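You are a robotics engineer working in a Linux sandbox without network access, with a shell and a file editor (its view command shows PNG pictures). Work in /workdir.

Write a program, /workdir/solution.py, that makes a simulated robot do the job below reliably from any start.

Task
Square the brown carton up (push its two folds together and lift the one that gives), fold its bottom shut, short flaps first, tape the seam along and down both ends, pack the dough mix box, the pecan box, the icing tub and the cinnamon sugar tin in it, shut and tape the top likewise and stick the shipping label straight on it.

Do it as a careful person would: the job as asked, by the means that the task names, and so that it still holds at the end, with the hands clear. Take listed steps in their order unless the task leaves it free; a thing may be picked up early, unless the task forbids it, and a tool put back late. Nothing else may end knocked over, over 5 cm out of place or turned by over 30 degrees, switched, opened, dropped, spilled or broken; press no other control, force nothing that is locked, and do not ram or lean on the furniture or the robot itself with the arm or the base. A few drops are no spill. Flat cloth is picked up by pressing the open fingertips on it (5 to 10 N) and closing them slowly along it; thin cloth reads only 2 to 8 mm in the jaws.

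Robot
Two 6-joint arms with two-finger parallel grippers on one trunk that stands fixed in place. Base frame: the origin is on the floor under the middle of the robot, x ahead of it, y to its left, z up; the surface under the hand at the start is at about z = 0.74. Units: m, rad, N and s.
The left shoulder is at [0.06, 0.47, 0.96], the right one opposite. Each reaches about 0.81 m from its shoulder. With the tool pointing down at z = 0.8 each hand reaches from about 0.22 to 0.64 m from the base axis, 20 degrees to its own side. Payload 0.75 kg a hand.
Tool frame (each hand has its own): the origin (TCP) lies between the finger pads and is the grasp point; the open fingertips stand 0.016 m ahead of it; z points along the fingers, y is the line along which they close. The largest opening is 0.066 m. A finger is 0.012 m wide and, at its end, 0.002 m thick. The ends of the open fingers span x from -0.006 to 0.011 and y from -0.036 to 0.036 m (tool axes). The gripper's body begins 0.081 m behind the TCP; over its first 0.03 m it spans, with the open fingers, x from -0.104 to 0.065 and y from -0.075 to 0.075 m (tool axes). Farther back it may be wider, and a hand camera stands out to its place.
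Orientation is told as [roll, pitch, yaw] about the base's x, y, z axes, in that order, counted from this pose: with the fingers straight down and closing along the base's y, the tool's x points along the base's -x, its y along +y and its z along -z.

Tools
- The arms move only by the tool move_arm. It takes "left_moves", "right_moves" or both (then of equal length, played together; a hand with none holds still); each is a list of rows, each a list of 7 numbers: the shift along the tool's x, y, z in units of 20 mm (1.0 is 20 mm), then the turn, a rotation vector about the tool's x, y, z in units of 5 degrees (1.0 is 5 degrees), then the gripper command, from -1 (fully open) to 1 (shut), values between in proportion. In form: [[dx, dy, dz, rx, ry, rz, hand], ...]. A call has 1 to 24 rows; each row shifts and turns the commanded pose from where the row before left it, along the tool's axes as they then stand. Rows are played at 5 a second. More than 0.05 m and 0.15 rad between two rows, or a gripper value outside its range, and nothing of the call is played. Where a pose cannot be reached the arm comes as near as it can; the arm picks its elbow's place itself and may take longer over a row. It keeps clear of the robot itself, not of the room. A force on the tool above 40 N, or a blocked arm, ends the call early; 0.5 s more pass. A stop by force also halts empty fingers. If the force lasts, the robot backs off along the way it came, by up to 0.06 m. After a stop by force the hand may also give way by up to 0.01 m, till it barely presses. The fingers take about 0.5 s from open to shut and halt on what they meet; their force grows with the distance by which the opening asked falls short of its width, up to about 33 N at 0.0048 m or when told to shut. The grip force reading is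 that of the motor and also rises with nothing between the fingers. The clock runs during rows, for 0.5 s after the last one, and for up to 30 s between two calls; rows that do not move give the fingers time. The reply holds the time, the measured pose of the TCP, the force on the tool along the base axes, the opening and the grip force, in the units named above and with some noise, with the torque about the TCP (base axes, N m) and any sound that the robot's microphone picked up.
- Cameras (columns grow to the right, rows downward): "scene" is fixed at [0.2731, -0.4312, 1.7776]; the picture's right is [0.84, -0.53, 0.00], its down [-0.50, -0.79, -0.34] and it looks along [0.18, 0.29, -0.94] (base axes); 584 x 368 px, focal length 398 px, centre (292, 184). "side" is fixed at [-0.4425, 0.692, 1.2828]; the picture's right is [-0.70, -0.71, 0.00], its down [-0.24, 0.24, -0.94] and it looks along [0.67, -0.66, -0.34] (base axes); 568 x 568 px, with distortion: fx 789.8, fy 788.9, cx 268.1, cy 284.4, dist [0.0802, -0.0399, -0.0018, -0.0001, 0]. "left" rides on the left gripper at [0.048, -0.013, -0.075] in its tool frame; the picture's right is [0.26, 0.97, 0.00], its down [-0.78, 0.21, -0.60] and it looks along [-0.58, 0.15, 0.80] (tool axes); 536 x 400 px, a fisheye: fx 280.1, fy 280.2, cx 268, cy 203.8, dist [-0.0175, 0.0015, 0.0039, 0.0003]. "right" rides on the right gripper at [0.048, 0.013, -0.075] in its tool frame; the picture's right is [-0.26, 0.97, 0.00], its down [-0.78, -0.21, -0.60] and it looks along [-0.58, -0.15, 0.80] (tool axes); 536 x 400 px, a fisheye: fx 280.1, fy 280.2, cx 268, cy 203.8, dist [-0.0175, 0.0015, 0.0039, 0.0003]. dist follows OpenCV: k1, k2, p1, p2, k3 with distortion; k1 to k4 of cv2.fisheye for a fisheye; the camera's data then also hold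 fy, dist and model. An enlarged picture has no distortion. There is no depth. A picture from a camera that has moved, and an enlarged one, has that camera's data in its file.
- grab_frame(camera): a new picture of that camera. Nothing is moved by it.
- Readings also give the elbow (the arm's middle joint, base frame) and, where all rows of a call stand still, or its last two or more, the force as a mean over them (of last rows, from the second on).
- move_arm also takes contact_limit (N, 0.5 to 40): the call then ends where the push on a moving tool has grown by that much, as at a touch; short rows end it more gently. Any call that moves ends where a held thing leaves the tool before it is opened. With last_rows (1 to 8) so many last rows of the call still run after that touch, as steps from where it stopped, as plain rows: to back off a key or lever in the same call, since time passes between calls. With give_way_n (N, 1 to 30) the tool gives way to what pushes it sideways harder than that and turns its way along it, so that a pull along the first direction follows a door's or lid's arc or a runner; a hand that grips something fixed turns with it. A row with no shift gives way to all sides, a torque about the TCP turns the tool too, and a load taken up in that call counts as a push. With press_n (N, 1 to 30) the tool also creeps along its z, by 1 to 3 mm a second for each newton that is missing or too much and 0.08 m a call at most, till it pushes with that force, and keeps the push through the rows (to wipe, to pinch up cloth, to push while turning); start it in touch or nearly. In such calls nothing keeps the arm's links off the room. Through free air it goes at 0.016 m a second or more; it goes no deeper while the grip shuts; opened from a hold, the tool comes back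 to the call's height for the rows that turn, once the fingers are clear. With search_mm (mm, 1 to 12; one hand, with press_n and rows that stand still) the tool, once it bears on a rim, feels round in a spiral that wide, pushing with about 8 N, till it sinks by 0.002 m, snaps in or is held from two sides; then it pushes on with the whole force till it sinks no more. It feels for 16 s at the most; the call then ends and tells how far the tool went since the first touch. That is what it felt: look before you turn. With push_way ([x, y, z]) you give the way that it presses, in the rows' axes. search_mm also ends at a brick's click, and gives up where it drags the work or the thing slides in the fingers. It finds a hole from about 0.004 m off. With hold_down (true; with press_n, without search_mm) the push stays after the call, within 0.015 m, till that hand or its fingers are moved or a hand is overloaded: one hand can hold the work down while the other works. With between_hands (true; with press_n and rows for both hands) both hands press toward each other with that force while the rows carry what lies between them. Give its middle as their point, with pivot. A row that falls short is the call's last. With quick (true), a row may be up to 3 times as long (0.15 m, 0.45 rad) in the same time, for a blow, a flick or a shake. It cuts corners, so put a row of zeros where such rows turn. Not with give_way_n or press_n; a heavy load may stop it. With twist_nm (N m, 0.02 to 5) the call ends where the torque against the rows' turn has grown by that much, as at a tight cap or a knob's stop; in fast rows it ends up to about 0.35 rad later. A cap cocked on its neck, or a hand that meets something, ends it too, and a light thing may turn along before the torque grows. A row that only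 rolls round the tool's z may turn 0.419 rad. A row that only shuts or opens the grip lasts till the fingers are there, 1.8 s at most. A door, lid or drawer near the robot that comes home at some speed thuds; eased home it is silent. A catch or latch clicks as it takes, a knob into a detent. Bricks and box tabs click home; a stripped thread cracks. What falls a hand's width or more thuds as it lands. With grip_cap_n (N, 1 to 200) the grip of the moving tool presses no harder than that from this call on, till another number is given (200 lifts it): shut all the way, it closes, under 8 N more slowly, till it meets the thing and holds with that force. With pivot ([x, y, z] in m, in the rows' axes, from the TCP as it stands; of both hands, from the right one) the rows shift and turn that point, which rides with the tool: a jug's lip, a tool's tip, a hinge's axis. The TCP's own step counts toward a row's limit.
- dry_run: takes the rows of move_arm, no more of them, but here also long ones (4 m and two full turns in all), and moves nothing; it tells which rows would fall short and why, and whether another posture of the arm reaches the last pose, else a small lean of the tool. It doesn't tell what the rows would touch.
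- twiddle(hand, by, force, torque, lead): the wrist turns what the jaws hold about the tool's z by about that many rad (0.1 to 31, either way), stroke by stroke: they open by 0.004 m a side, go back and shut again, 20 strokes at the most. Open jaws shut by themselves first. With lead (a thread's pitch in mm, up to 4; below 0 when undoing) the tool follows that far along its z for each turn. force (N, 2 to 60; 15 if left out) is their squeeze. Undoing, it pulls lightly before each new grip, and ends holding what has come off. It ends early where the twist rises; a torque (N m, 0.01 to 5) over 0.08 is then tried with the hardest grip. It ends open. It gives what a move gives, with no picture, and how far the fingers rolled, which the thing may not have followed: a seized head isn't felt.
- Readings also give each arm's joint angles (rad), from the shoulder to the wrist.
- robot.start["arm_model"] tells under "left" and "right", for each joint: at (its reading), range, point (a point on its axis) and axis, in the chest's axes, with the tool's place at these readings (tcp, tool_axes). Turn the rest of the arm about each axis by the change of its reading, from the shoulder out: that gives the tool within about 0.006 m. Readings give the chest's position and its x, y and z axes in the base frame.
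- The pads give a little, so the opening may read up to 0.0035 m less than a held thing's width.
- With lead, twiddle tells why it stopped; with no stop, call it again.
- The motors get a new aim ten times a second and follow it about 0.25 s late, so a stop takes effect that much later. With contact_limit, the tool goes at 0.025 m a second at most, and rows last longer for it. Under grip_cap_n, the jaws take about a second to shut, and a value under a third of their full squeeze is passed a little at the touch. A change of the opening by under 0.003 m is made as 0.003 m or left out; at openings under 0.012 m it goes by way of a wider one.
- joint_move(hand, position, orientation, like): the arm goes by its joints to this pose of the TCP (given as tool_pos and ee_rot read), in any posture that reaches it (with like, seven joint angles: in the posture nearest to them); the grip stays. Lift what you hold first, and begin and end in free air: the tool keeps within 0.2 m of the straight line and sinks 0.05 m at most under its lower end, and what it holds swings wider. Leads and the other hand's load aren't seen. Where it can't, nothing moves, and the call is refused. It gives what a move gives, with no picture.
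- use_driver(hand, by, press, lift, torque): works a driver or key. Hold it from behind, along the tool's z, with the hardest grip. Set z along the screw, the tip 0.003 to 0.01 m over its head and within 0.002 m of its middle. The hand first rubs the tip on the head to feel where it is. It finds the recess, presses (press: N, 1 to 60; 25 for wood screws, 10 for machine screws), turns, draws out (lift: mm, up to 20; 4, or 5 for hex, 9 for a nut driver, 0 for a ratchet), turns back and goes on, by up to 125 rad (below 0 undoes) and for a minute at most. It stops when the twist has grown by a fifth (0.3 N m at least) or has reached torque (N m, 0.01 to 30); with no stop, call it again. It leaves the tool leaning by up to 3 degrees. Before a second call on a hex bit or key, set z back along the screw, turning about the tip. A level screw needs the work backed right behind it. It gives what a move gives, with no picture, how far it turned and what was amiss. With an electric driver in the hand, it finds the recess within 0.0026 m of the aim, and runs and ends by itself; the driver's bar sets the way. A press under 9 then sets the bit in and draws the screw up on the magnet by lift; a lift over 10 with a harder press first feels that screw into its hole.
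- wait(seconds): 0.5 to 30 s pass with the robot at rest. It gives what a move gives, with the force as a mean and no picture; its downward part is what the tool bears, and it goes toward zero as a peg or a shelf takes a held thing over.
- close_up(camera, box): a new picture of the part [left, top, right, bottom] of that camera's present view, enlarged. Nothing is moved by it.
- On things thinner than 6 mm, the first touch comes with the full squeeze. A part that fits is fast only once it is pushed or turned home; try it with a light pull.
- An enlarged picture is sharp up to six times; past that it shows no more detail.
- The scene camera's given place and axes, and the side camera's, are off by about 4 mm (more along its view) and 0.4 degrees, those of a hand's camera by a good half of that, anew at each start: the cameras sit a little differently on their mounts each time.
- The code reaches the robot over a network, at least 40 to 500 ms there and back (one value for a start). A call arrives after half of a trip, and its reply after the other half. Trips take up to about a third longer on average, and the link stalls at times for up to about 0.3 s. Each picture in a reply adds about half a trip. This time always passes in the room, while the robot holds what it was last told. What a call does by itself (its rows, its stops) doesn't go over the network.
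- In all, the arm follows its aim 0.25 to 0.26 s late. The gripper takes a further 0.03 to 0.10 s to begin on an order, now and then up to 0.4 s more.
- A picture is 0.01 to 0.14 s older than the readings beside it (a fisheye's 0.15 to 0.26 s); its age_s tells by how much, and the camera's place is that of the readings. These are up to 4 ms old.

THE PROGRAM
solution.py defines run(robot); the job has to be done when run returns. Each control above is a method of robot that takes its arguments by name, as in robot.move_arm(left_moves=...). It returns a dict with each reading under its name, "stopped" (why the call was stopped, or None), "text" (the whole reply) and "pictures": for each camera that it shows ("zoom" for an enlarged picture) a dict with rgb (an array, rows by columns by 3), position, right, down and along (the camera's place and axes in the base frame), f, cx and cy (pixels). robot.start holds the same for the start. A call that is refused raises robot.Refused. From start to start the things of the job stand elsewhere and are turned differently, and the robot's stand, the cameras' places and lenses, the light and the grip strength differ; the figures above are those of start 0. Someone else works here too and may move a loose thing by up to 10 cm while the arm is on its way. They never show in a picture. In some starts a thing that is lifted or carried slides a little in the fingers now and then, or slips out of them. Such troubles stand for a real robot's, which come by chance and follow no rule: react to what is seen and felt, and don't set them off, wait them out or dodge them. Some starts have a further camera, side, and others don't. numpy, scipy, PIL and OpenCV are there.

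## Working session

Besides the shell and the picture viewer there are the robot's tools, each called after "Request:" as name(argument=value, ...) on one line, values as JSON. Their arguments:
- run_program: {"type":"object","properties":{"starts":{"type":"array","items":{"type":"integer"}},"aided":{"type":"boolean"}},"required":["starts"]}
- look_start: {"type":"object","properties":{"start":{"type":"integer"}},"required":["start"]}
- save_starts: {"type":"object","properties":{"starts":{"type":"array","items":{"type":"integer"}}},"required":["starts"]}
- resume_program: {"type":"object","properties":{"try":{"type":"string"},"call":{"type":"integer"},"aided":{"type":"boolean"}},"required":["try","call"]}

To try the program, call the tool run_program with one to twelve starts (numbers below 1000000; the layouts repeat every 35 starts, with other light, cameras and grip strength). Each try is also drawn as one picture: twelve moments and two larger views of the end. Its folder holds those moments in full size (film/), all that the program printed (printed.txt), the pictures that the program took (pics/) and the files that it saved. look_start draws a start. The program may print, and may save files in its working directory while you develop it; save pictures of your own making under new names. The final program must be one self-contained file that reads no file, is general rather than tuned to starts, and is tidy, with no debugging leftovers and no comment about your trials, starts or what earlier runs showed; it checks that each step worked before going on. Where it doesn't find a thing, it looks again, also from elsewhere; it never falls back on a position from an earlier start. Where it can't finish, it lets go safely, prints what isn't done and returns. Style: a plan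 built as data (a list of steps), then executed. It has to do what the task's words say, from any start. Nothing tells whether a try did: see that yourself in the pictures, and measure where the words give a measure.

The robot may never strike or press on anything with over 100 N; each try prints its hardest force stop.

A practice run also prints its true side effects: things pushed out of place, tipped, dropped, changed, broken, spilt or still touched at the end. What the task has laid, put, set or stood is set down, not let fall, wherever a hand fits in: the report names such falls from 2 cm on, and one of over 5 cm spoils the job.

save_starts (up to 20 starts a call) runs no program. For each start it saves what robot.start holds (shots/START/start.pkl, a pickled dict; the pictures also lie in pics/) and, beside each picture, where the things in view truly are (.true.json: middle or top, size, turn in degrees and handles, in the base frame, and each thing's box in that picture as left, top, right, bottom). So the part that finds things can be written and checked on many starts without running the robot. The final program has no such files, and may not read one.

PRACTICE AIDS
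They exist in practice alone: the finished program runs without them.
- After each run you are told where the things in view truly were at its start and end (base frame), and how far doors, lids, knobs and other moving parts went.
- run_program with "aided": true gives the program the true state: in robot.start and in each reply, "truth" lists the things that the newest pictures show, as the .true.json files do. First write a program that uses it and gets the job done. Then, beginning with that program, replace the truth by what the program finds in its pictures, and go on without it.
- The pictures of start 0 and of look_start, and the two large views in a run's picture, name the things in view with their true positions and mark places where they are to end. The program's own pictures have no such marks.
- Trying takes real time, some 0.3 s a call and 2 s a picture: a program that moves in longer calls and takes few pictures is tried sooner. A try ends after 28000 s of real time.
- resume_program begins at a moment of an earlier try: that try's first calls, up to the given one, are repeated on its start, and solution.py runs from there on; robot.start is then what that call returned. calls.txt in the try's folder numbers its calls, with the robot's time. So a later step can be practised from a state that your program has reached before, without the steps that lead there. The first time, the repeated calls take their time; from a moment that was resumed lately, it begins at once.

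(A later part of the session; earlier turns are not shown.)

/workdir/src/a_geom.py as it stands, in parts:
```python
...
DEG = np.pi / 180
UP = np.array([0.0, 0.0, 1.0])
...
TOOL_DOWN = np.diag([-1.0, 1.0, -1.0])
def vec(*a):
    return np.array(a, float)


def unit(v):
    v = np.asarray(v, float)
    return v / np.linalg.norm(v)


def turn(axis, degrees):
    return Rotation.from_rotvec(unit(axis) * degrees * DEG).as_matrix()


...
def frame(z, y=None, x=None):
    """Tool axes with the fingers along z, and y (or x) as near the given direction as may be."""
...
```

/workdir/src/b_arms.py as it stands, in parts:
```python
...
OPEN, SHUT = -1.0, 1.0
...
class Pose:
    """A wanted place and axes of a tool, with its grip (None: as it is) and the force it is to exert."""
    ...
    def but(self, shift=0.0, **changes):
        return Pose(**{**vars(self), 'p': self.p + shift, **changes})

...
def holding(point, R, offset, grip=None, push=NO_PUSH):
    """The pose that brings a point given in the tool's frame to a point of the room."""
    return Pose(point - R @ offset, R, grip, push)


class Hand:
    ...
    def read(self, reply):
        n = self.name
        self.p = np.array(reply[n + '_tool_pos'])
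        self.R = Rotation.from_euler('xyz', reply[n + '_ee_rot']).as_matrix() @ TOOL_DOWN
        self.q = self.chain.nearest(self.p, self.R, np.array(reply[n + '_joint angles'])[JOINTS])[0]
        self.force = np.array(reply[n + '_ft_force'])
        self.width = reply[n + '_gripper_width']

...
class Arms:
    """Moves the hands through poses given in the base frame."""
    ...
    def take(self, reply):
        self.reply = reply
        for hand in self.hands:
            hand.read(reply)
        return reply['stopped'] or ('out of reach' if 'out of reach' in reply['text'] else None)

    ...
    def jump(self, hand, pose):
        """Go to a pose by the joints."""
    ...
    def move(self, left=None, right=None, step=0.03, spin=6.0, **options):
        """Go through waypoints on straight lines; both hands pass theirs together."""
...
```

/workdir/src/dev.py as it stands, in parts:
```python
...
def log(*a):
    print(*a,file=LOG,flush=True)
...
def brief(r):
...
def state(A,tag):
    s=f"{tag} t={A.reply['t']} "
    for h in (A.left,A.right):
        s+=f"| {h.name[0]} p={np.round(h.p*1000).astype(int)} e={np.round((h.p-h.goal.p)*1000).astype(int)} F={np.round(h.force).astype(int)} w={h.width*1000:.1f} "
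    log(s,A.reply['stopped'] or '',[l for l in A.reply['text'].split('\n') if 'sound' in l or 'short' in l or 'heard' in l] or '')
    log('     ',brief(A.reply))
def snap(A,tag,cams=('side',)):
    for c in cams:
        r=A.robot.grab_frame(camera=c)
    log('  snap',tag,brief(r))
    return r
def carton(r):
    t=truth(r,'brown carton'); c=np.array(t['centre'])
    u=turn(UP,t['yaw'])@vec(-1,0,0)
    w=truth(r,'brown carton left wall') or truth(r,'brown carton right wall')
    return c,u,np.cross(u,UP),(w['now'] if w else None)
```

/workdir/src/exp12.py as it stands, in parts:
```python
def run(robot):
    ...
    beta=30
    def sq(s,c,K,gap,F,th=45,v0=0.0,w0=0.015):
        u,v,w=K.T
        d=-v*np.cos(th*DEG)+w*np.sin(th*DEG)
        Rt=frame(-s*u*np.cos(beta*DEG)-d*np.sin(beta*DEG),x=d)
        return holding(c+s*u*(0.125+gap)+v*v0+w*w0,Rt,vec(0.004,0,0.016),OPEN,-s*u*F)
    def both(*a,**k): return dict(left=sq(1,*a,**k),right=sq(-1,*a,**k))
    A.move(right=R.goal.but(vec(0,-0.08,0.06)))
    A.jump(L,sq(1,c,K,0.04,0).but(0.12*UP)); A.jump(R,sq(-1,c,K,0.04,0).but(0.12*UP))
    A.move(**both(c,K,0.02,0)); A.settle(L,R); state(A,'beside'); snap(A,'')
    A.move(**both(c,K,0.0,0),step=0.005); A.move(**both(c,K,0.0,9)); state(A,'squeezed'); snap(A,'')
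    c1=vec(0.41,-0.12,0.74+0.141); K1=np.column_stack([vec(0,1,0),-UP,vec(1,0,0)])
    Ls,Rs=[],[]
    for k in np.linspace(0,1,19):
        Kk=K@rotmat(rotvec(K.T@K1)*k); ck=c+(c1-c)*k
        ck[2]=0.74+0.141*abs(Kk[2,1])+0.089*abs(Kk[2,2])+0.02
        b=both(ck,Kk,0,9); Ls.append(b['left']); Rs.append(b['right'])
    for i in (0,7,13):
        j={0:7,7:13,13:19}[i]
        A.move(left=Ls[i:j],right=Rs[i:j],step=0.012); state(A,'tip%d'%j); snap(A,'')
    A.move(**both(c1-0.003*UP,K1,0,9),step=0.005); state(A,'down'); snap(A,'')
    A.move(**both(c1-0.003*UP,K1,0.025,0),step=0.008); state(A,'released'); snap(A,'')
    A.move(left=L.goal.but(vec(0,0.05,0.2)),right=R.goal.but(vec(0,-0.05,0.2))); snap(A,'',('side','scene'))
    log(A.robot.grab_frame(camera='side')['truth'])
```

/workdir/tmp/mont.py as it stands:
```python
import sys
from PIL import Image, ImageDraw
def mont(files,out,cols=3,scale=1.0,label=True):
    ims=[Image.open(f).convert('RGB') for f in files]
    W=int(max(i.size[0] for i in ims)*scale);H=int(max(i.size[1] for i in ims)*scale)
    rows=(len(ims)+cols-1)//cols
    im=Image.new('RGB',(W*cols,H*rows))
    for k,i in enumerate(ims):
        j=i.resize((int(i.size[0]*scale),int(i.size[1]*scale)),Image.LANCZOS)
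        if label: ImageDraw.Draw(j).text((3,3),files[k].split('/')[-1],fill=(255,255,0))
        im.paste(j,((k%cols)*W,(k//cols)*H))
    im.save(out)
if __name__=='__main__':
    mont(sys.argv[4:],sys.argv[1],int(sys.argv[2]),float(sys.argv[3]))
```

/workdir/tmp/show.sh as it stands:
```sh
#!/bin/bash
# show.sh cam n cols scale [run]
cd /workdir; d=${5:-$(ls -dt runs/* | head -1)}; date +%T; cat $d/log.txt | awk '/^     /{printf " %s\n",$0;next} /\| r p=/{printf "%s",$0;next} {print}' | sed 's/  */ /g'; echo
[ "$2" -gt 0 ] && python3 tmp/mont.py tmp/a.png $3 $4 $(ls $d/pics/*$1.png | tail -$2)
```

Request:
resume_program(try="026_start24", call=52, aided=true)

```text
start 24: the program ran to its end; ended at 97 s after 27 calls; force stops 1, the hardest at 40 N; side effects: none; picture: runs/027_start24/film.png
truly, at the start (base frame, m): brown carton middle [0.382, -0.01, 0.742], turned -92.0 degrees; dough mix box middle [0.395, 0.377, 0.779], turned -72.0 degrees; brown carton inside top [0.332, -0.008, 0.828], turned -92.0 degrees; pecan box middle [0.33, 0.262, 0.771], turned -72.0 degrees; icing tub middle [0.302, 0.378, 0.774], turned -75.0 degrees; cinnamon sugar tin middle [0.424, 0.265, 0.78], turned -75.0 degrees; shipping label middle [0.524, 0.175, 0.815], turned -99.0 degrees; brown carton left wall middle [0.383, 0.026, 0.749], turned to 2.0 degrees (shut 90.0, open 0.0); brown carton left bottom flap middle [0.288, 0.029, 0.749], turned to 0.0 degrees (shut 90.0, open 0.0); brown carton front bottom flap middle [0.283, -0.006, 0.742], turned to 0.0 degrees (shut 90.0, open 0.0); packing board middle [0.361, 0.323, 0.742], turned -75.0 degrees; brown carton back wall middle [0.375, -0.179, 0.752], turned to 178.0 degrees (shut 90.0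, open 0.0); brown carton back bottom flap middle [0.277, -0.176, 0.752], turned to 0.0 degrees (shut 90.0, open 0.0); brown carton left top flap middle [0.478, 0.022, 0.749], turned to 0.0 degrees (shut 90.0, open 0.0); brown carton front top flap middle [0.481, -0.013, 0.742], turned to 0.0 degrees (shut 90.0, open 0.0); brown carton back top flap middle [0.474, -0.183, 0.752], turned to 0.0 degrees (shut 90.0, open 0.0)
truly, at the end (base frame, m): brown carton middle [0.384, -0.259, 0.742], turned -98.0 degrees; dough mix box middle [0.395, 0.377, 0.779], turned -72.0 degrees; pecan box middle [0.33, 0.262, 0.771], turned -72.0 degrees; icing tub middle [0.302, 0.378, 0.774], turned -75.0 degrees; cinnamon sugar tin middle [0.424, 0.265, 0.78], turned -75.0 degrees; shipping label middle [0.524, 0.175, 0.815], turned -99.0 degrees; brown carton back wall middle [0.385, -0.25, 0.915], turned to 87.2 degrees (shut 90.0, open 0.0); brown carton back top flap middle [0.483, -0.263, 0.915], turned to 0.2 degrees (shut 90.0, open 0.0); brown carton back bottom flap middle [0.287, -0.237, 0.915], turned to 0.1 degrees (shut 90.0, open 0.0); brown carton right wall middle [0.368, -0.375, 0.829], turned to 92.8 degrees (shut 90.0, open 0.0); brown carton right top flap middle [0.462, -0.388, 0.828], turned to 0.2 degrees (shut 90.0, open 0.0); brown carton right bottom flap middle [0.274, -0.362, 0.828], turned to -0.0 degrees (shut 90.0, open 0.0); brown carton left top flap middle [0.495, -0.146, 0.828], turned to -0.0 degrees (shut 90.0, open 0.0); brown carton left wall middle [0.401, -0.134, 0.828], turned to 92.8 degrees (shut 90.0, open 0.0); brown carton front top flap middle [0.482, -0.272, 0.743], turned to 1.3 degrees (shut 90.0, open 0.0); brown carton left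 bottom flap middle [0.307, -0.121, 0.829], turned to 0.0 degrees (shut 90.0, open 0.0)
truly, parts that move: brown carton left wall turns from 90 (shut) to 0 (open) degrees: 2 at the start, 2 to 135 on the way, 92.8 at the end; brown carton left bottom flap turns from 90 (shut) to 0 (open) degrees: 0 at the start, 0 to 0 on the way, 0 at the end; brown carton front bottom flap turns from 90 (shut) to 0 (open) degrees: 0 at the start, 0 to 0.4 on the way, 0.4 at the end; brown carton back wall turns from 90 (shut) to 0 (open) degrees: 178 at the start, 45 to 178 on the way, 87.2 at the end; brown carton back bottom flap turns from 90 (shut) to 0 (open) degrees: 0 at the start, 0 to 0.1 on the way, 0.1 at the end; brown carton left top flap turns from 90 (shut) to 0 (open) degrees: 0 at the start, 0 to 0 on the way, -0 at the end; brown carton front top flap turns from 90 (shut) to 0 (open) degrees: 0 at the start, 0 to 1.9 on the way, 1.3 at the end; brown carton back top flap turns from 90 (shut) to 0 (open) degrees: 0 at the start, 0 to 0.2 on the way, 0.2 at the end
```

```bash
cd /workdir; tmp/show.sh side 9 3 0.55 | cut -c1-260
```

```text
14:04:10
 snap BOX[0.38, -0.181, 0.742] yaw-93.0 tilt0 lw=86.5 rw=86.5
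beside t=82.2 | l p=[385 -27 845] e=[ 0 -1 0] F=[-4 6 3] w=65.9 | r p=[ 369 -347 845] e=[ 1 -1 -1] F=[-5 -1 6] w=65.9 BOX[0.38, -0.181, 0.742] yaw-93.0 tilt0 lw=86.5 rw=86.5
 snap BOX[0.38, -0.181, 0.742] yaw-93.0 tilt0 lw=86.5 rw=86.5
squeezed t=85.1 | l p=[387 -42 840] e=[ 3 3 -5] F=[-5 18 5] w=65.9 | r p=[ 371 -327 843] e=[ 2 0 -3] F=[ 2 -10 4] w=65.9 BOX[0.383, -0.186, 0.742] yaw-95.0 tilt0 lw=94.7 rw=94.7
 snap BOX[0.383, -0.186, 0.742] yaw-95.0 tilt0 lw=94.7 rw=94.7
tip7 t=88.0 | l p=[381 -35 919] e=[-20 -11 -4] F=[ 0 1 -7] w=65.9 | r p=[ 385 -293 925] e=[-6 12 -1] F=[-4 -1 -5] w=65.9 BOX[0.391, -0.195, 0.774] yaw-96.0 tilt15 lw=117.6 rw=117.6
 snap BOX[0.391, -0.195, 0.774] yaw-96.0 tilt15 lw=117.6
tip13 t=89.8 | l p=[394 -18 937] e=[-22 -16 -1] F=[-11 8 1] w=65.9 | r p=[ 404 -266 945] e=[-8 17 5] F=[-9 0 3] w=65.9 BOX[0.385, -0.184, 0.742] yaw-93.0 tilt0 lw=94.6
 snap BOX[0.385, -0.184, 0.742] yaw-93.0 tilt0 lw=94.6 rw=94.6
tip19 t=91.7 | l p=[407 3 906] e=[-21 -17 1] F=[-10 7 4] w=65.9 | r p=[ 419 -240 908] e=[-10 21 4] F=[-10 0 4] w=65.9 BOX[0.382, -0.218, 0.742] yaw-96.0 tilt0 lw=135 rw=135
 snap BOX[0.382, -0.218, 0.742] yaw-96.0 tilt0 lw=135
down t=93.4 | l p=[410 3 893] e=[-18 -18 12] F=[-4 6 10] w=64.8 | r p=[ 430 -243 904] e=[ 1 18 22] F=[-8 -4 23] w=64.0 BOX[0.382, -0.218, 0.743] yaw-96.0 tilt1 lw=135
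 snap BOX[0.382, -0.218, 0.743] yaw-96.0 tilt1 lw=135
released t=94.8 | l p=[427 48 880] e=[-1 2 -1] F=[12 -8 -6] w=65.9 | r p=[ 430 -269 903] e=[ 2 17 22] F=[ 7 7 16] w=64.5 BOX[0.383, -0.242, 0.743] yaw-97.0 tilt2 lw=135
 snap BOX[0.383, -0.242, 0.743] yaw-97.0 tilt2 lw=135 rw=135
 snap BOX[0.384, -0.259, 0.742] yaw-98.0 tilt0 lw=92.9 rw=92.9
[{'name': 'brown carton', 'centre': [0.384, -0.259, 0.742], 'size': [0.24, 0.111, 0.004], 'yaw': -98.0, 'tilt': 0, 'foot_top_z': [0.74, 0.743]}, {'name': 'dough mix box', 'centre': [0.395, 0.377, 0.779], 'size': [0.11, 0.052, 0.068], 'yaw': -72.0, 'tilt': 0, '
```

View /workdir/tmp/a.png

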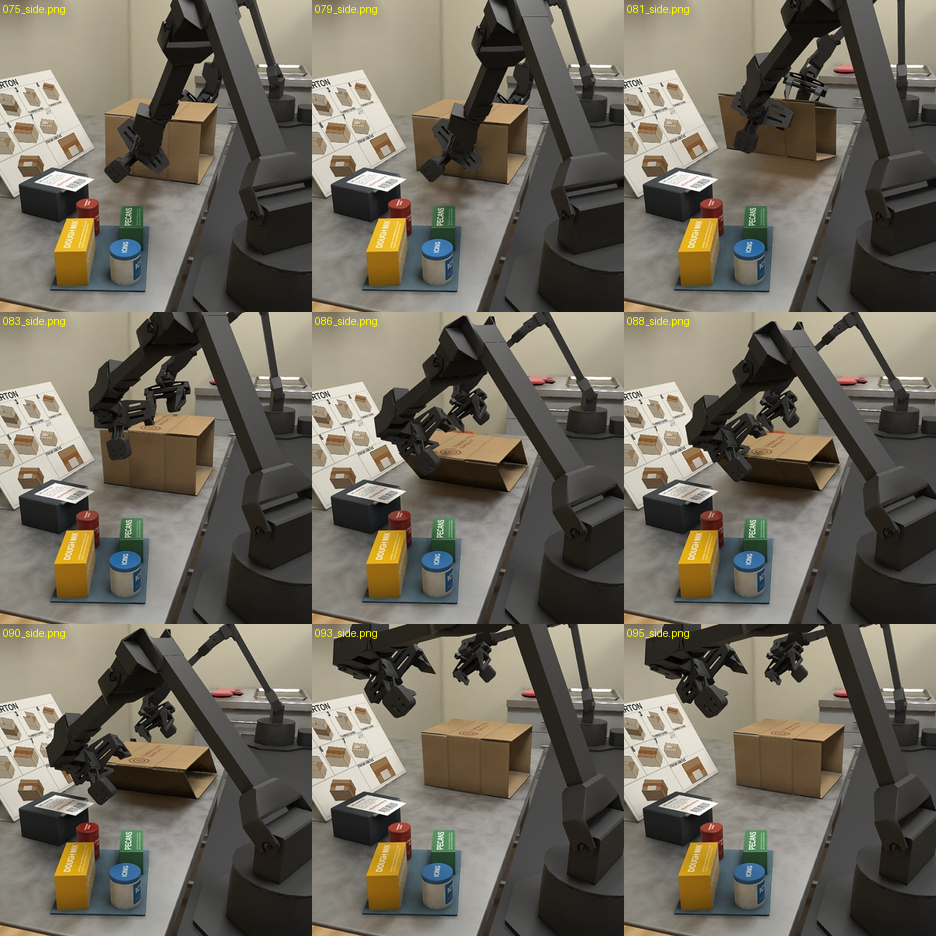

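```bash
cd /workdir; d=runs/027_start24; ls $d/film | head -20; python3 - <<'EOF'
from PIL import Image
d='/workdir/runs/027_start24/pics/'
ims=[Image.open(d+f).crop((150,60,450,360)).resize((600,600),Image.LANCZOS) for f in ('079_side.png','081_side.png')]
im=Image.new('RGB',(1200,600)); [im.paste(i,(600*k,0)) for k,i in enumerate(ims)]; im.save('/workdir/tmp/a.png')
EOF
```

```text
00_0s.png
01_13s.png
02_18s.png
03_29s.png
04_41s.png
05_46s.png
06_57s.png
07_72s.png
08_80s.png
09_92s.png
10_97s.png
11_97s.png
```

View /workdir/tmp/a.png

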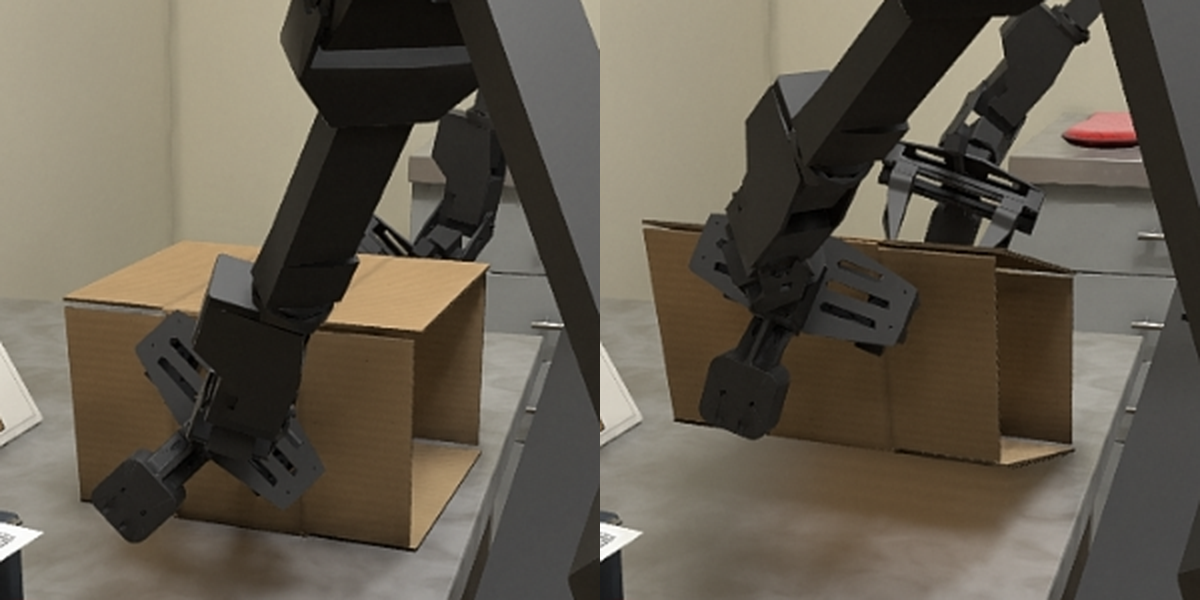

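```bash
cd /workdir; python3 - <<'EOF'
s=open('src/exp12.py').read()
s=s.replace("vec(0.004,0,0.016),OPEN,-s*u*F)","vec(0.004,0,0.016),OPEN if s<0 else SHUT,-s*u*F)").replace("th=45,v0=0.0,w0=0.015","th=35,v0=0.0,w0=0.01")
s=s.replace("0.0,9)","0.0,12)").replace("0,9)","0,12)")
s=s.replace("    log(A.robot.grab_frame(camera='side')['truth'])\n","")
s=s.replace("    for i in (0,7,13):\n        j={0:7,7:13,13:19}[i]","    for i,j in ((0,1),(1,4),(4,7),(7,13),(13,19)):")
open('src/exp12.py','w').write(s)
EOF
cat src/a_geom.py src/b_arms.py src/dev.py src/exp12.py > solution.py
```

```text
(no output)
```

Request:
resume_program(try="026_start24", call=52, aided=true)

```text
start 24: the program ran to its end; ended at 99 s after 30 calls; force stops 0; side effects: none; picture: runs/028_start24/film.png
truly, at the start (base frame, m): brown carton middle [0.382, -0.01, 0.742], turned -92.0 degrees; dough mix box middle [0.395, 0.377, 0.779], turned -72.0 degrees; brown carton inside top [0.332, -0.008, 0.828], turned -92.0 degrees; pecan box middle [0.33, 0.262, 0.771], turned -72.0 degrees; icing tub middle [0.302, 0.378, 0.774], turned -75.0 degrees; cinnamon sugar tin middle [0.424, 0.265, 0.78], turned -75.0 degrees; shipping label middle [0.524, 0.175, 0.815], turned -99.0 degrees; brown carton left wall middle [0.383, 0.026, 0.749], turned to 2.0 degrees (shut 90.0, open 0.0); brown carton left bottom flap middle [0.288, 0.029, 0.749], turned to 0.0 degrees (shut 90.0, open 0.0); brown carton front bottom flap middle [0.283, -0.006, 0.742], turned to 0.0 degrees (shut 90.0, open 0.0); packing board middle [0.361, 0.323, 0.742], turned -75.0 degrees; brown carton back wall middle [0.375, -0.179, 0.752], turned to 178.0 degrees (shut 90.0, open 0.0); brown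 carton back bottom flap middle [0.277, -0.176, 0.752], turned to 0.0 degrees (shut 90.0, open 0.0); brown carton left top flap middle [0.478, 0.022, 0.749], turned to 0.0 degrees (shut 90.0, open 0.0); brown carton front top flap middle [0.481, -0.013, 0.742], turned to 0.0 degrees (shut 90.0, open 0.0); brown carton back top flap middle [0.474, -0.183, 0.752], turned to 0.0 degrees (shut 90.0, open 0.0)
truly, at the end (base frame, m): brown carton middle [0.382, -0.261, 0.742], turned -93.0 degrees; dough mix box middle [0.395, 0.377, 0.779], turned -72.0 degrees; pecan box middle [0.33, 0.262, 0.771], turned -72.0 degrees; icing tub middle [0.302, 0.378, 0.774], turned -75.0 degrees; cinnamon sugar tin middle [0.424, 0.265, 0.78], turned -75.0 degrees; shipping label middle [0.524, 0.175, 0.815], turned -99.0 degrees; brown carton back wall middle [0.382, -0.253, 0.915], turned to 87.6 degrees (shut 90.0, open 0.0); brown carton back top flap middle [0.481, -0.259, 0.915], turned to 0.1 degrees (shut 90.0, open 0.0); brown carton back bottom flap middle [0.283, -0.247, 0.915], turned to 0.1 degrees (shut 90.0, open 0.0); brown carton right wall middle [0.375, -0.378, 0.829], turned to 92.4 degrees (shut 90.0, open 0.0); brown carton right top flap middle [0.47, -0.384, 0.828], turned to -0.1 degrees (shut 90.0, open 0.0); brown carton right bottom flap middle [0.28, -0.373, 0.828], turned to -0.0 degrees (shut 90.0, open 0.0); brown carton left wall middle [0.389, -0.135, 0.829], turned to 92.4 degrees (shut 90.0, open 0.0); brown carton left top flap middle [0.484, -0.141, 0.829], turned to 0.1 degrees (shut 90.0, open 0.0); brown carton left bottom flap middle [0.294, -0.13, 0.829], turned to 0.0 degrees (shut 90.0, open 0.0); brown carton front top flap middle [0.48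, -0.266, 0.743], turned to 1.2 degrees (shut 90.0, open 0.0)
truly, parts that move: brown carton left wall turns from 90 (shut) to 0 (open) degrees: 2 at the start, 2 to 135 on the way, 92.4 at the end; brown carton left bottom flap turns from 90 (shut) to 0 (open) degrees: 0 at the start, 0 to 0 on the way, 0 at the end; brown carton front bottom flap turns from 90 (shut) to 0 (open) degrees: 0 at the start, 0 to 0.1 on the way, 0 at the end; brown carton back wall turns from 90 (shut) to 0 (open) degrees: 178 at the start, 45 to 178 on the way, 87.6 at the end; brown carton back bottom flap turns from 90 (shut) to 0 (open) degrees: 0 at the start, 0 to 0.1 on the way, 0.1 at the end; brown carton left top flap turns from 90 (shut) to 0 (open) degrees: 0 at the start, 0 to 0.1 on the way, 0.1 at the end; brown carton front top flap turns from 90 (shut) to 0 (open) degrees: 0 at the start, 0 to 2.4 on the way, 1.2 at the end; brown carton back top flap turns from 90 (shut) to 0 (open) degrees: 0 at the start, 0 to 0.1 on the way, 0.1 at the end
```

```bash
cd /workdir; tmp/show.sh side 9 3 0.55 | grep -v snap | cut -c1-260
```

```text
14:06:53
beside t=82.6 | l p=[384 -26 838] e=[-1 -1 -1] F=[ 1 0 -9] w=0.0 | r p=[ 368 -347 840] e=[ 1 -1 0] F=[ 4 -3 4] w=65.9 BOX[0.38, -0.181, 0.742] yaw-93.0 tilt0 lw=86.5 rw=86.5
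squeezed t=85.7 | l p=[358 -61 838] e=[-25 -16 -2] F=[-5 9 4] w=0.0 | r p=[ 361 -311 837] e=[-8 15 -3] F=[ 2 -2 2] w=65.9 BOX[0.387, -0.196, 0.787] yaw-101.0 tilt22 lw=125.1 rw=125.1
tip1 t=86.7 | l p=[354 -65 859] e=[-29 -19 -3] F=[ 6 -8 -9] w=0.0 | r p=[ 360 -310 860] e=[-8 17 -2] F=[ 5 -2 -10] w=65.9 BOX[0.383, -0.199, 0.791] yaw-100.0 tilt24 lw=126.5 rw=126.5
tip4 t=88.5 | l p=[364 -51 892] e=[-27 -16 -3] F=[ 0 2 -8] w=0.0 | r p=[ 369 -300 896] e=[-9 16 -1] F=[-3 -2 -7] w=65.9 BOX[0.376, -0.199, 0.783] yaw-96.0 tilt20 lw=124.7 rw=124.7
tip7 t=89.8 | l p=[372 -40 916] e=[-26 -17 -3] F=[ 1 0 -6] w=0.0 | r p=[ 378 -289 921] e=[-9 16 0] F=[-1 -1 -6] w=65.9 BOX[0.382, -0.201, 0.78] yaw-99.0 tilt19 lw=123.9 rw=123.9
tip13 t=91.7 | l p=[380 -23 936] e=[-31 -21 1] F=[-9 8 1] w=0.0 | r p=[ 395 -261 939] e=[-11 22 2] F=[-10 0 0] w=65.9 BOX[0.37, -0.191, 0.742] yaw-89.0 tilt0 lw=95.7 rw=95.7
tip19 t=93.6 | l p=[393 -1 906] e=[-30 -22 1] F=[-10 7 3] w=0.0 | r p=[ 410 -235 908] e=[-13 25 4] F=[-9 -1 4] w=65.9 BOX[0.37, -0.208, 0.742] yaw-91.0 tilt0 lw=131.6 rw=131.6
down t=95.3 | l p=[394 -2 883] e=[-29 -23 1] F=[1 0 4] w=0.0 | r p=[ 416 -236 899] e=[-7 25 18] F=[-4 -5 22] w=64.3 lw=135 rw=135
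released t=96.8 | l p=[424 46 881] e=[ 2 1 -1] F=[12 -8 -7] w=0.0 | r p=[ 423 -270 899] e=[ 0 16 17] F=[ 6 7 14] w=64.8 BOX[0.377, -0.248, 0.744] yaw-93.0 tilt2 ftf=2.4 lw=135 rw=135
```

View /workdir/tmp/a.png

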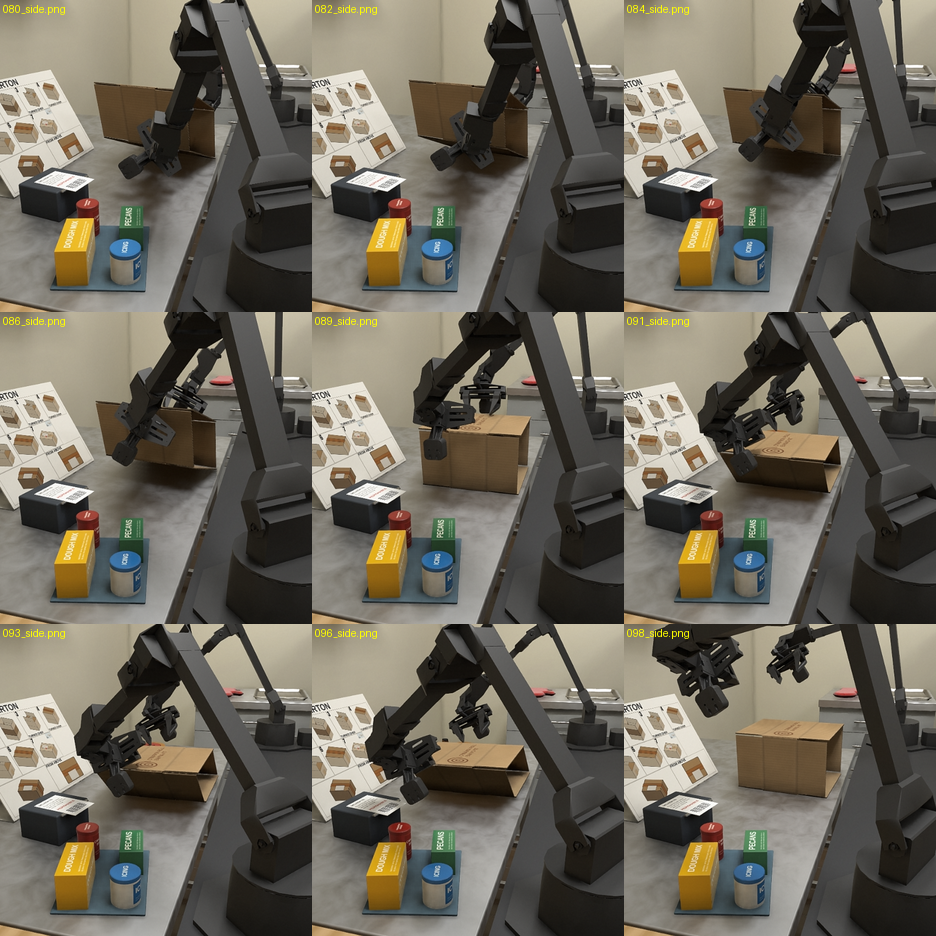

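```bash
cd /workdir; cat > src/exp13.py <<'EOF'
def run(robot):
    A=Arms(robot); L,R=A.left,A.right
    A.jump(L,L.goal); A.jump(R,R.goal)
    c,u,v,g=carton(robot.start); c[2]=0.74
    A.move(left=Pose(c+0.05*u+0.1*UP,TOOL_DOWN,OPEN))
    A.move(left=Pose(c+0.05*u+0.012*UP,TOOL_DOWN,OPEN),step=0.01); state(A,'hold')
    for name,p in (('table',vec(0.33,-0.39,0.74)),('carton',c-0.2*u+0.012*UP)):
        rad=unit((p-R.chain.shoulder)*vec(1,1,0)); tan=np.cross(UP,rad)
        for tilt,axis,grip in ((0,'x',SHUT),(30,'x',SHUT),(-20,'x',SHUT),(25,'y',OPEN)):
            R0=frame(-UP,x=-rad)
            Rt=(turn(tan,-tilt) if axis=='x' else turn(rad,tilt))@R0
            off=vec(0.004,0,0.016)
            if axis=='y': off[1]=0.033*(-1 if (Rt@vec(0,1,0))[2]>0 else 1)
            def at(h,s=0): return holding(p+h*UP+s*tan,Rt,off,grip)
            A.move(right=at(0.04)); A.move(right=at(0.015)); f0=R.force[2]
            A.move(right=at(-0.008),step=0.005)
            o=[]
            for s in (0.03,-0.03,0.03,0):
                A.move(right=at(-0.008,s),step=0.005); o.append('%.1f/%.0f'%((R.goal_q[0]-R.q[0])*68/np.linalg.norm((p-R.chain.shoulder)[:2]),R.force[2]))
            log(name,tilt,axis,'free fz',f0,'Ft/Fz',o,'ez %.1f'%((R.p-R.goal.p)[2]*1000),brief(A.reply)[:50])
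            A.move(right=at(0.04))
EOF
cat src/a_geom.py src/b_arms.py src/dev.py src/exp13.py > solution.py
```

```text
(no output)
```

Request:
run_program(starts=[24], aided=true)

```text
start 24: the program ran to its end; ended at 123 s after 68 calls; force stops 7, the hardest at 54 N; side effects: none; picture: runs/029_start24/film.png
truly, at the start (base frame, m): brown carton middle [0.382, -0.01, 0.742], turned -92.0 degrees; dough mix box middle [0.395, 0.377, 0.779], turned -72.0 degrees; brown carton inside top [0.332, -0.008, 0.828], turned -92.0 degrees; pecan box middle [0.33, 0.262, 0.771], turned -72.0 degrees; icing tub middle [0.302, 0.378, 0.774], turned -75.0 degrees; cinnamon sugar tin middle [0.424, 0.265, 0.78], turned -75.0 degrees; shipping label middle [0.524, 0.175, 0.815], turned -99.0 degrees; brown carton left wall middle [0.383, 0.026, 0.749], turned to 2.0 degrees (shut 90.0, open 0.0); brown carton left bottom flap middle [0.288, 0.029, 0.749], turned to 0.0 degrees (shut 90.0, open 0.0); brown carton front bottom flap middle [0.283, -0.006, 0.742], turned to 0.0 degrees (shut 90.0, open 0.0); packing board middle [0.361, 0.323, 0.742], turned -75.0 degrees; brown carton back wall middle [0.375, -0.179, 0.752], turned to 178.0 degrees (shut 90.0, open 0.0); brown carton back bottom flap middle [0.277, -0.176, 0.752], turned to 0.0 degrees (shut 90.0, open 0.0); brown carton left top flap middle [0.478, 0.022, 0.749], turned to 0.0 degrees (shut 90.0, open 0.0); brown carton front top flap middle [0.481, -0.013, 0.742], turned to 0.0 degrees (shut 90.0, open 0.0); brown carton back top flap middle [0.474, -0.183, 0.752], turned to 0.0 degrees (shut 90.0, open 0.0)
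truly, at the end (base frame, m): brown carton middle [0.389, -0.001, 0.742], turned -94.0 degrees; dough mix box middle [0.395, 0.377, 0.779], turned -72.0 degrees; brown carton inside top [0.339, 0.003, 0.828], turned -94.0 degrees; pecan box middle [0.33, 0.262, 0.771], turned -72.0 degrees; icing tub middle [0.302, 0.378, 0.774], turned -75.0 degrees; cinnamon sugar tin middle [0.424, 0.265, 0.78], turned -75.0 degrees; shipping label middle [0.524, 0.175, 0.815], turned -99.0 degrees; brown carton left wall middle [0.392, 0.034, 0.749], turned to 2.0 degrees (shut 90.0, open 0.0); brown carton back wall middle [0.376, -0.17, 0.752], turned to 178.0 degrees (shut 90.0, open 0.0); brown carton left bottom flap middle [0.297, 0.042, 0.749], turned to 0.0 degrees (shut 90.0, open 0.0); brown carton left top flap middle [0.486, 0.027, 0.749], turned to 0.0 degrees (shut 90.0, open 0.0); brown carton front bottom flap middle [0.29, 0.007, 0.742], turned to 0.0 degrees (shut 90.0, open 0.0); brown carton front top flap middle [0.487, -0.008, 0.742], turned to 0.0 degrees (shut 90.0, open 0.0); brown carton back bottom flap middle [0.277, -0.162, 0.752], turned to 0.0 degrees (shut 90.0, open 0.0); brown carton back top flap middle [0.474, -0.178, 0.752], turned to 0.0 degrees (shut 90.0, open 0.0); label feeder middle [0.549, 0.171, 0.777], turned -99.0 degrees
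truly, parts that move: brown carton left wall turns from 90 (shut) to 0 (open) degrees: 2 at the start, 2 to 2 on the way, 2 at the end; brown carton left bottom flap turns from 90 (shut) to 0 (open) degrees: 0 at the start, 0 to 0 on the way, 0 at the end; brown carton front bottom flap turns from 90 (shut) to 0 (open) degrees: 0 at the start, 0 to 0 on the way, 0 at the end; brown carton back wall turns from 90 (shut) to 0 (open) degrees: 178 at the start, 178 to 178 on the way, 178 at the end; brown carton back bottom flap turns from 90 (shut) to 0 (open) degrees: 0 at the start, 0 to 0 on the way, 0 at the end; brown carton left top flap turns from 90 (shut) to 0 (open) degrees: 0 at the start, 0 to 0 on the way, 0 at the end; brown carton front top flap turns from 90 (shut) to 0 (open) degrees: 0 at the start, 0 to 0 on the way, 0 at the end; brown carton back top flap turns from 90 (shut) to 0 (open) degrees: 0 at the start, 0 to 0 on the way, 0 at the end
```

```bash
cd /workdir; tmp/show.sh side 0
```

```text
14:10:42
hold t=7.2 | l p=[385 40 763] e=[ 1 0 11] F=[-1 3 20] w=65.9 | r p=[ 348 -50 1005] e=[ 0 0 -7] F=[-2 -3 0] w=65.9 BOX[0.382, -0.01, 0.742] yaw-92.0 tilt0 lw=2
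table 0 x free fz 4.8 Ft/Fz ['0.0/0', '-15.0/21', '22.3/28', '-1.7/12'] ez 8.3 BOX[0.383, -0.011, 0.742] yaw-92.0 tilt0 lw=2 {'na
table 30 x free fz 5.2 Ft/Fz ['12.9/28', '-18.5/18', '18.0/4', '-7.2/5'] ez 7.0 BOX[0.383, -0.011, 0.742] yaw-92.0 tilt0 lw=2 {'na
table -20 x free fz 4.9 Ft/Fz ['0.0/2', '-15.7/30', '0.0/1', '4.0/30'] ez 12.2 BOX[0.383, -0.011, 0.742] yaw-92.0 tilt0 lw=2 {'na
table 25 y free fz 4.8 Ft/Fz ['0.0/2', '-10.8/22', '0.0/0', '2.6/26'] ez 11.4 BOX[0.383, -0.011, 0.742] yaw-92.0 tilt0 lw=2 {'na
carton 0 x free fz 4.2 Ft/Fz ['10.0/12', '-2.4/8', '7.4/11', '-2.9/7'] ez 9.0 BOX[0.386, -0.003, 0.743] yaw-93.0 tilt0 lw=2
carton 30 x free fz 4.7 Ft/Fz ['6.3/10', '-1.5/7', '4.8/10', '-2.8/0'] ez 7.9 BOX[0.385, -0.003, 0.743] yaw-93.0 tilt0 lw=2
carton -20 x free fz 3.6 Ft/Fz ['10.8/20', '-6.1/15', '11.3/16', '0.6/10'] ez 12.6 BOX[0.389, -0.003, 0.743] yaw-93.0 tilt1 lw=2
carton 25 y free fz 4.2 Ft/Fz ['7.5/7', '-6.2/12', '5.6/4', '-5.2/15'] ez 11.4 BOX[0.39, 0.002, 0.744] yaw-96.0 tilt1 lw=2
```

```bash
cd /workdir; python3 - <<'EOF'
s=open('src/exp12.py').read()
a=s.index("    A.move(**both(c,K,0.0,0),step")
s=s[:a]+"""    A.move(**both(c,K,0.005,0),step=0.005); state(A,'close'); snap(A,'',('left','right','side'))
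    for F in (0,2,4,6,8,10):
        A.move(**both(c,K,0.0,F)); state(A,'F%d'%F); snap(A,'',('left','right','side') if F in (2,6) else ('side',))
    A.take(robot.wait(seconds=3)); state(A,'w')
"""
open('src/exp14.py','w').write(s)
EOF
cat src/a_geom.py src/b_arms.py src/dev.py src/exp14.py > solution.py
```

```text
(no output)
```

Request:
resume_program(try="026_start24", call=52, aided=true)

```text
start 24: the program ran to its end; ended at 95 s after 33 calls; force stops 0; side effects: kit carton right is still touched; kit carton left is still touched; picture: runs/030_start24/film.png
truly, at the start (base frame, m): brown carton middle [0.382, -0.01, 0.742], turned -92.0 degrees; dough mix box middle [0.395, 0.377, 0.779], turned -72.0 degrees; brown carton inside top [0.332, -0.008, 0.828], turned -92.0 degrees; pecan box middle [0.33, 0.262, 0.771], turned -72.0 degrees; icing tub middle [0.302, 0.378, 0.774], turned -75.0 degrees; cinnamon sugar tin middle [0.424, 0.265, 0.78], turned -75.0 degrees; shipping label middle [0.524, 0.175, 0.815], turned -99.0 degrees; brown carton left wall middle [0.383, 0.026, 0.749], turned to 2.0 degrees (shut 90.0, open 0.0); brown carton left bottom flap middle [0.288, 0.029, 0.749], turned to 0.0 degrees (shut 90.0, open 0.0); brown carton front bottom flap middle [0.283, -0.006, 0.742], turned to 0.0 degrees (shut 90.0, open 0.0); packing board middle [0.361, 0.323, 0.742], turned -75.0 degrees; brown carton back wall middle [0.375, -0.179, 0.752], turned to 178.0 degrees (shut 90.0, open 0.0); brown carton back bottom flap middle [0.277, -0.176, 0.752], turned to 0.0 degrees (shut 90.0, open 0.0); brown carton left top flap middle [0.478, 0.022, 0.749], turned to 0.0 degrees (shut 90.0, open 0.0); brown carton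 front top flap middle [0.481, -0.013, 0.742], turned to 0.0 degrees (shut 90.0, open 0.0); brown carton back top flap middle [0.474, -0.183, 0.752], turned to 0.0 degrees (shut 90.0, open 0.0)
truly, at the end (base frame, m): dough mix box middle [0.395, 0.377, 0.779], turned -72.0 degrees; brown carton inside top [0.331, -0.214, 0.863], turned -101.0 degrees; pecan box middle [0.33, 0.262, 0.771], turned -72.0 degrees; icing tub middle [0.302, 0.378, 0.774], turned -75.0 degrees; cinnamon sugar tin middle [0.424, 0.265, 0.78], turned -75.0 degrees; shipping label middle [0.524, 0.175, 0.815], turned -99.0 degrees; brown carton right wall middle [0.367, -0.291, 0.827], turned to 121.6 degrees (shut 90.0, open 0.0); brown carton left wall middle [0.41, -0.065, 0.905], turned to 121.6 degrees (shut 90.0, open 0.0); brown carton right bottom flap middle [0.274, -0.273, 0.827], turned to -0.0 degrees (shut 90.0, open 0.0); brown carton left bottom flap middle [0.316, -0.047, 0.905], turned to 0.0 degrees (shut 90.0, open 0.0); brown carton right top flap middle [0.461, -0.308, 0.827], turned to -0.0 degrees (shut 90.0, open 0.0); brown carton left top flap middle [0.503, -0.082, 0.905], turned to -0.0 degrees (shut 90.0, open 0.0); brown carton front bottom flap middle [0.288, -0.177, 0.781], turned to 0.1 degrees (shut 90.0, open 0.0); brown carton back wall middle [0.392, -0.16, 0.951], turned to 58.4 degrees (shut 90.0, open 0.0); brown carton back bottom flap middle [0.294, -0.142, 0.951], turned to 0.0 degrees (shut 90.0, open 0.0); brown carton front top flap middle [0.482, -0.213, 0.781], turned to 0.3 degrees (shut 90.0, open 0.0)
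truly, parts that move: brown carton left wall turns from 90 (shut) to 0 (open) degrees: 2 at the start, 2 to 121.6 on the way, 121.6 at the end; brown carton left bottom flap turns from 90 (shut) to 0 (open) degrees: 0 at the start, 0 to 0 on the way, 0 at the end; brown carton front bottom flap turns from 90 (shut) to 0 (open) degrees: 0 at the start, 0 to 0.1 on the way, 0.1 at the end; brown carton back wall turns from 90 (shut) to 0 (open) degrees: 178 at the start, 58.4 to 178 on the way, 58.4 at the end; brown carton back bottom flap turns from 90 (shut) to 0 (open) degrees: 0 at the start, 0 to 0 on the way, 0 at the end; brown carton left top flap turns from 90 (shut) to 0 (open) degrees: 0 at the start, 0 to 0 on the way, -0 at the end; brown carton front top flap turns from 90 (shut) to 0 (open) degrees: 0 at the start, 0 to 0.3 on the way, 0.3 at the end; brown carton back top flap turns from 90 (shut) to 0 (open) degrees: 0 at the start, 0 to 0 on the way, 0 at the end
```

```bash
cd /workdir; tmp/show.sh "" 13 4 0.55 | grep -v snap | cut -c1-260
```

```text
14:12:16
beside t=84.2 | l p=[382 -27 840] e=[-2 -2 1] F=[ 6 -8 -8] w=0.0 | r p=[ 367 -346 838] e=[ 0 1 -1] F=[ 2 -1 5] w=65.9 BOX[0.38, -0.181, 0.742] yaw-93.0 tilt0 lw=86.5 rw=86.5
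close t=85.5 | l p=[384 -41 840] e=[1 0 0] F=[-5 8 5] w=0.0 | r p=[ 369 -331 838] e=[ 1 0 -2] F=[ 4 -3 2] w=65.9 BOX[0.38, -0.178, 0.742] yaw-93.0 tilt0 lw=89.6 rw=89.6
F0 t=86.5 | l p=[388 -43 839] e=[ 5 2 -1] F=[-7 11 5] w=0.0 | r p=[ 371 -330 837] e=[ 2 -3 -2] F=[ 2 -4 -2] w=65.9 BOX[0.38, -0.178, 0.742] yaw-93.0 tilt0 lw=90.3 rw=90.3
F2 t=87.5 | l p=[389 -43 839] e=[ 6 3 -1] F=[-5 11 5] w=0.0 | r p=[ 371 -329 837] e=[ 3 -2 -2] F=[ 3 -5 1] w=65.9 BOX[0.38, -0.178, 0.742] yaw-93.0 tilt0 lw=90.7 rw=90.7
F4 t=88.6 | l p=[389 -43 838] e=[ 5 3 -2] F=[-5 13 4] w=0.0 | r p=[ 371 -329 837] e=[ 2 -2 -3] F=[ 3 -8 -2] w=65.9 BOX[0.378, -0.18, 0.742] yaw-95.0 tilt0 lw=91.7 rw=91.7
F6 t=89.4 | l p=[389 -42 836] e=[ 6 3 -3] F=[2 8 2] w=0.0 | r p=[ 370 -326 837] e=[ 1 0 -3] F=[ 0 -8 2] w=65.9 BOX[0.378, -0.185, 0.742] yaw-96.0 tilt0 lw=95.6 rw=95.6
F8 t=90.5 | l p=[381 -47 837] e=[-2 -2 -3] F=[2 2 1] w=0.0 | r p=[ 367 -322 837] e=[-2 5 -3] F=[ 0 -4 -1] w=65.9 BOX[0.382, -0.191, 0.762] yaw-99.0 tilt10 lw=109.5 rw=109.5
F10 t=91.3 | l p=[364 -58 837] e=[-19 -12 -2] F=[-2 4 1] w=0.0 | r p=[ 362 -315 836] e=[-6 12 -3] F=[-2 -3 -1] w=65.9 lw=121.3 rw=121.3
w t=95.0 | l p=[364 -58 837] e=[-20 -13 -2] F=[0 3 0] w=0.0 | r p=[ 362 -314 836] e=[-7 12 -3] F=[ 0 -3 -1] w=65.9 lw=121.6 rw=121.6
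```

View /workdir/tmp/a.png

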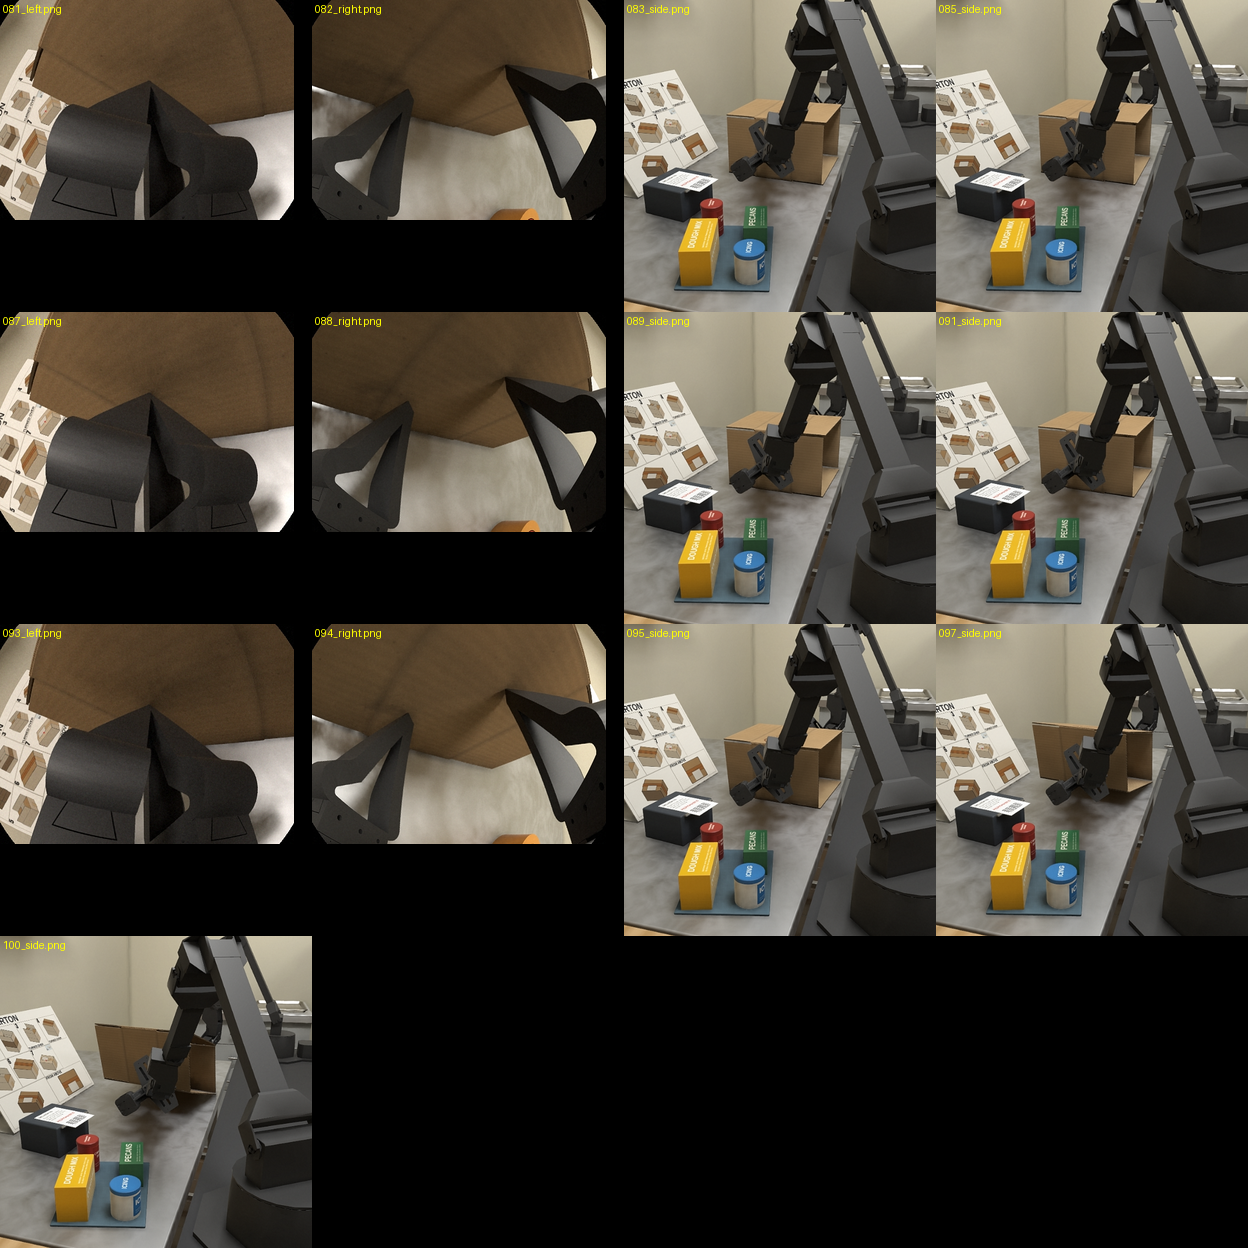

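```bash
cd /workdir
cat > src/exp15.py <<'EOF'
def run(robot):
    A=Arms(robot); L,R=A.left,A.right
    A.jump(L,L.goal); A.jump(R,R.goal)
    r=snap(A,'',('scene','side'))
    c,u,v,g=carton(r); c[2]=0.74
    def P(a,b,w): return c+a*u+b*v+w*UP
    A.move(left=Pose(P(0.06,0,0.26),frame(-UP-0.6*u,y=v),OPEN),right=R.goal.but(vec(-0.05,-0.08,0.03),grip=SHUT))
    A.move(left=Pose(P(0.06,0,0.186),frame(-UP-0.6*u,y=v),OPEN),step=0.01); state(A,'hold')
    def fl(a,r=0.045,off=0.006):
        d=-v*np.cos(a*DEG)+u*np.sin(a*DEG); n=-u*np.cos(a*DEG)-v*np.sin(a*DEG)
        yaw=np.interp(a,[0,90,135],[60,20,5]); z=v*np.cos(yaw*DEG)+u*np.sin(yaw*DEG)-0.3*UP
        return holding(P(-0.124,-0.052,0.075)+r*d+off*n,frame(z,x=-UP),vec(0.004,0,0.016),SHUT)
    A.move(right=fl(0,off=0.06).but(0.15*UP)); A.move(right=fl(0,off=0.04)); state(A,'beside'); snap(A,'')
    for seq in ((0,20,40),(20,0,-20),(0,30,60,90),(70,50,30,10),(40,70,100,110),(120,),(130,),(140,),(120,100,80,60,40)):
        A.move(right=[fl(a,off=0.002) for a in seq],step=0.008); state(A,'to %d'%seq[-1]); snap(A,'')
    A.move(right=fl(40,off=0.04))
    A.move(left=L.goal.but(0.03*UP)); state(A,'left up')
    A.move(left=Pose(P(0.15,0,0.21),frame(-UP-0.8*u,y=v),OPEN)); A.move(left=Pose(P(0.15,0,0.16),frame(-UP-0.8*u,y=v),OPEN))
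    for a in (0.12,0.10,0.08):
        A.move(left=Pose(P(a,0,0.16),frame(-UP-0.8*u,y=v),OPEN),step=0.008); state(A,'shear'); snap(A,'')
EOF
cat src/a_geom.py src/b_arms.py src/dev.py src/exp15.py > solution.py
```

```text
(no output)
```

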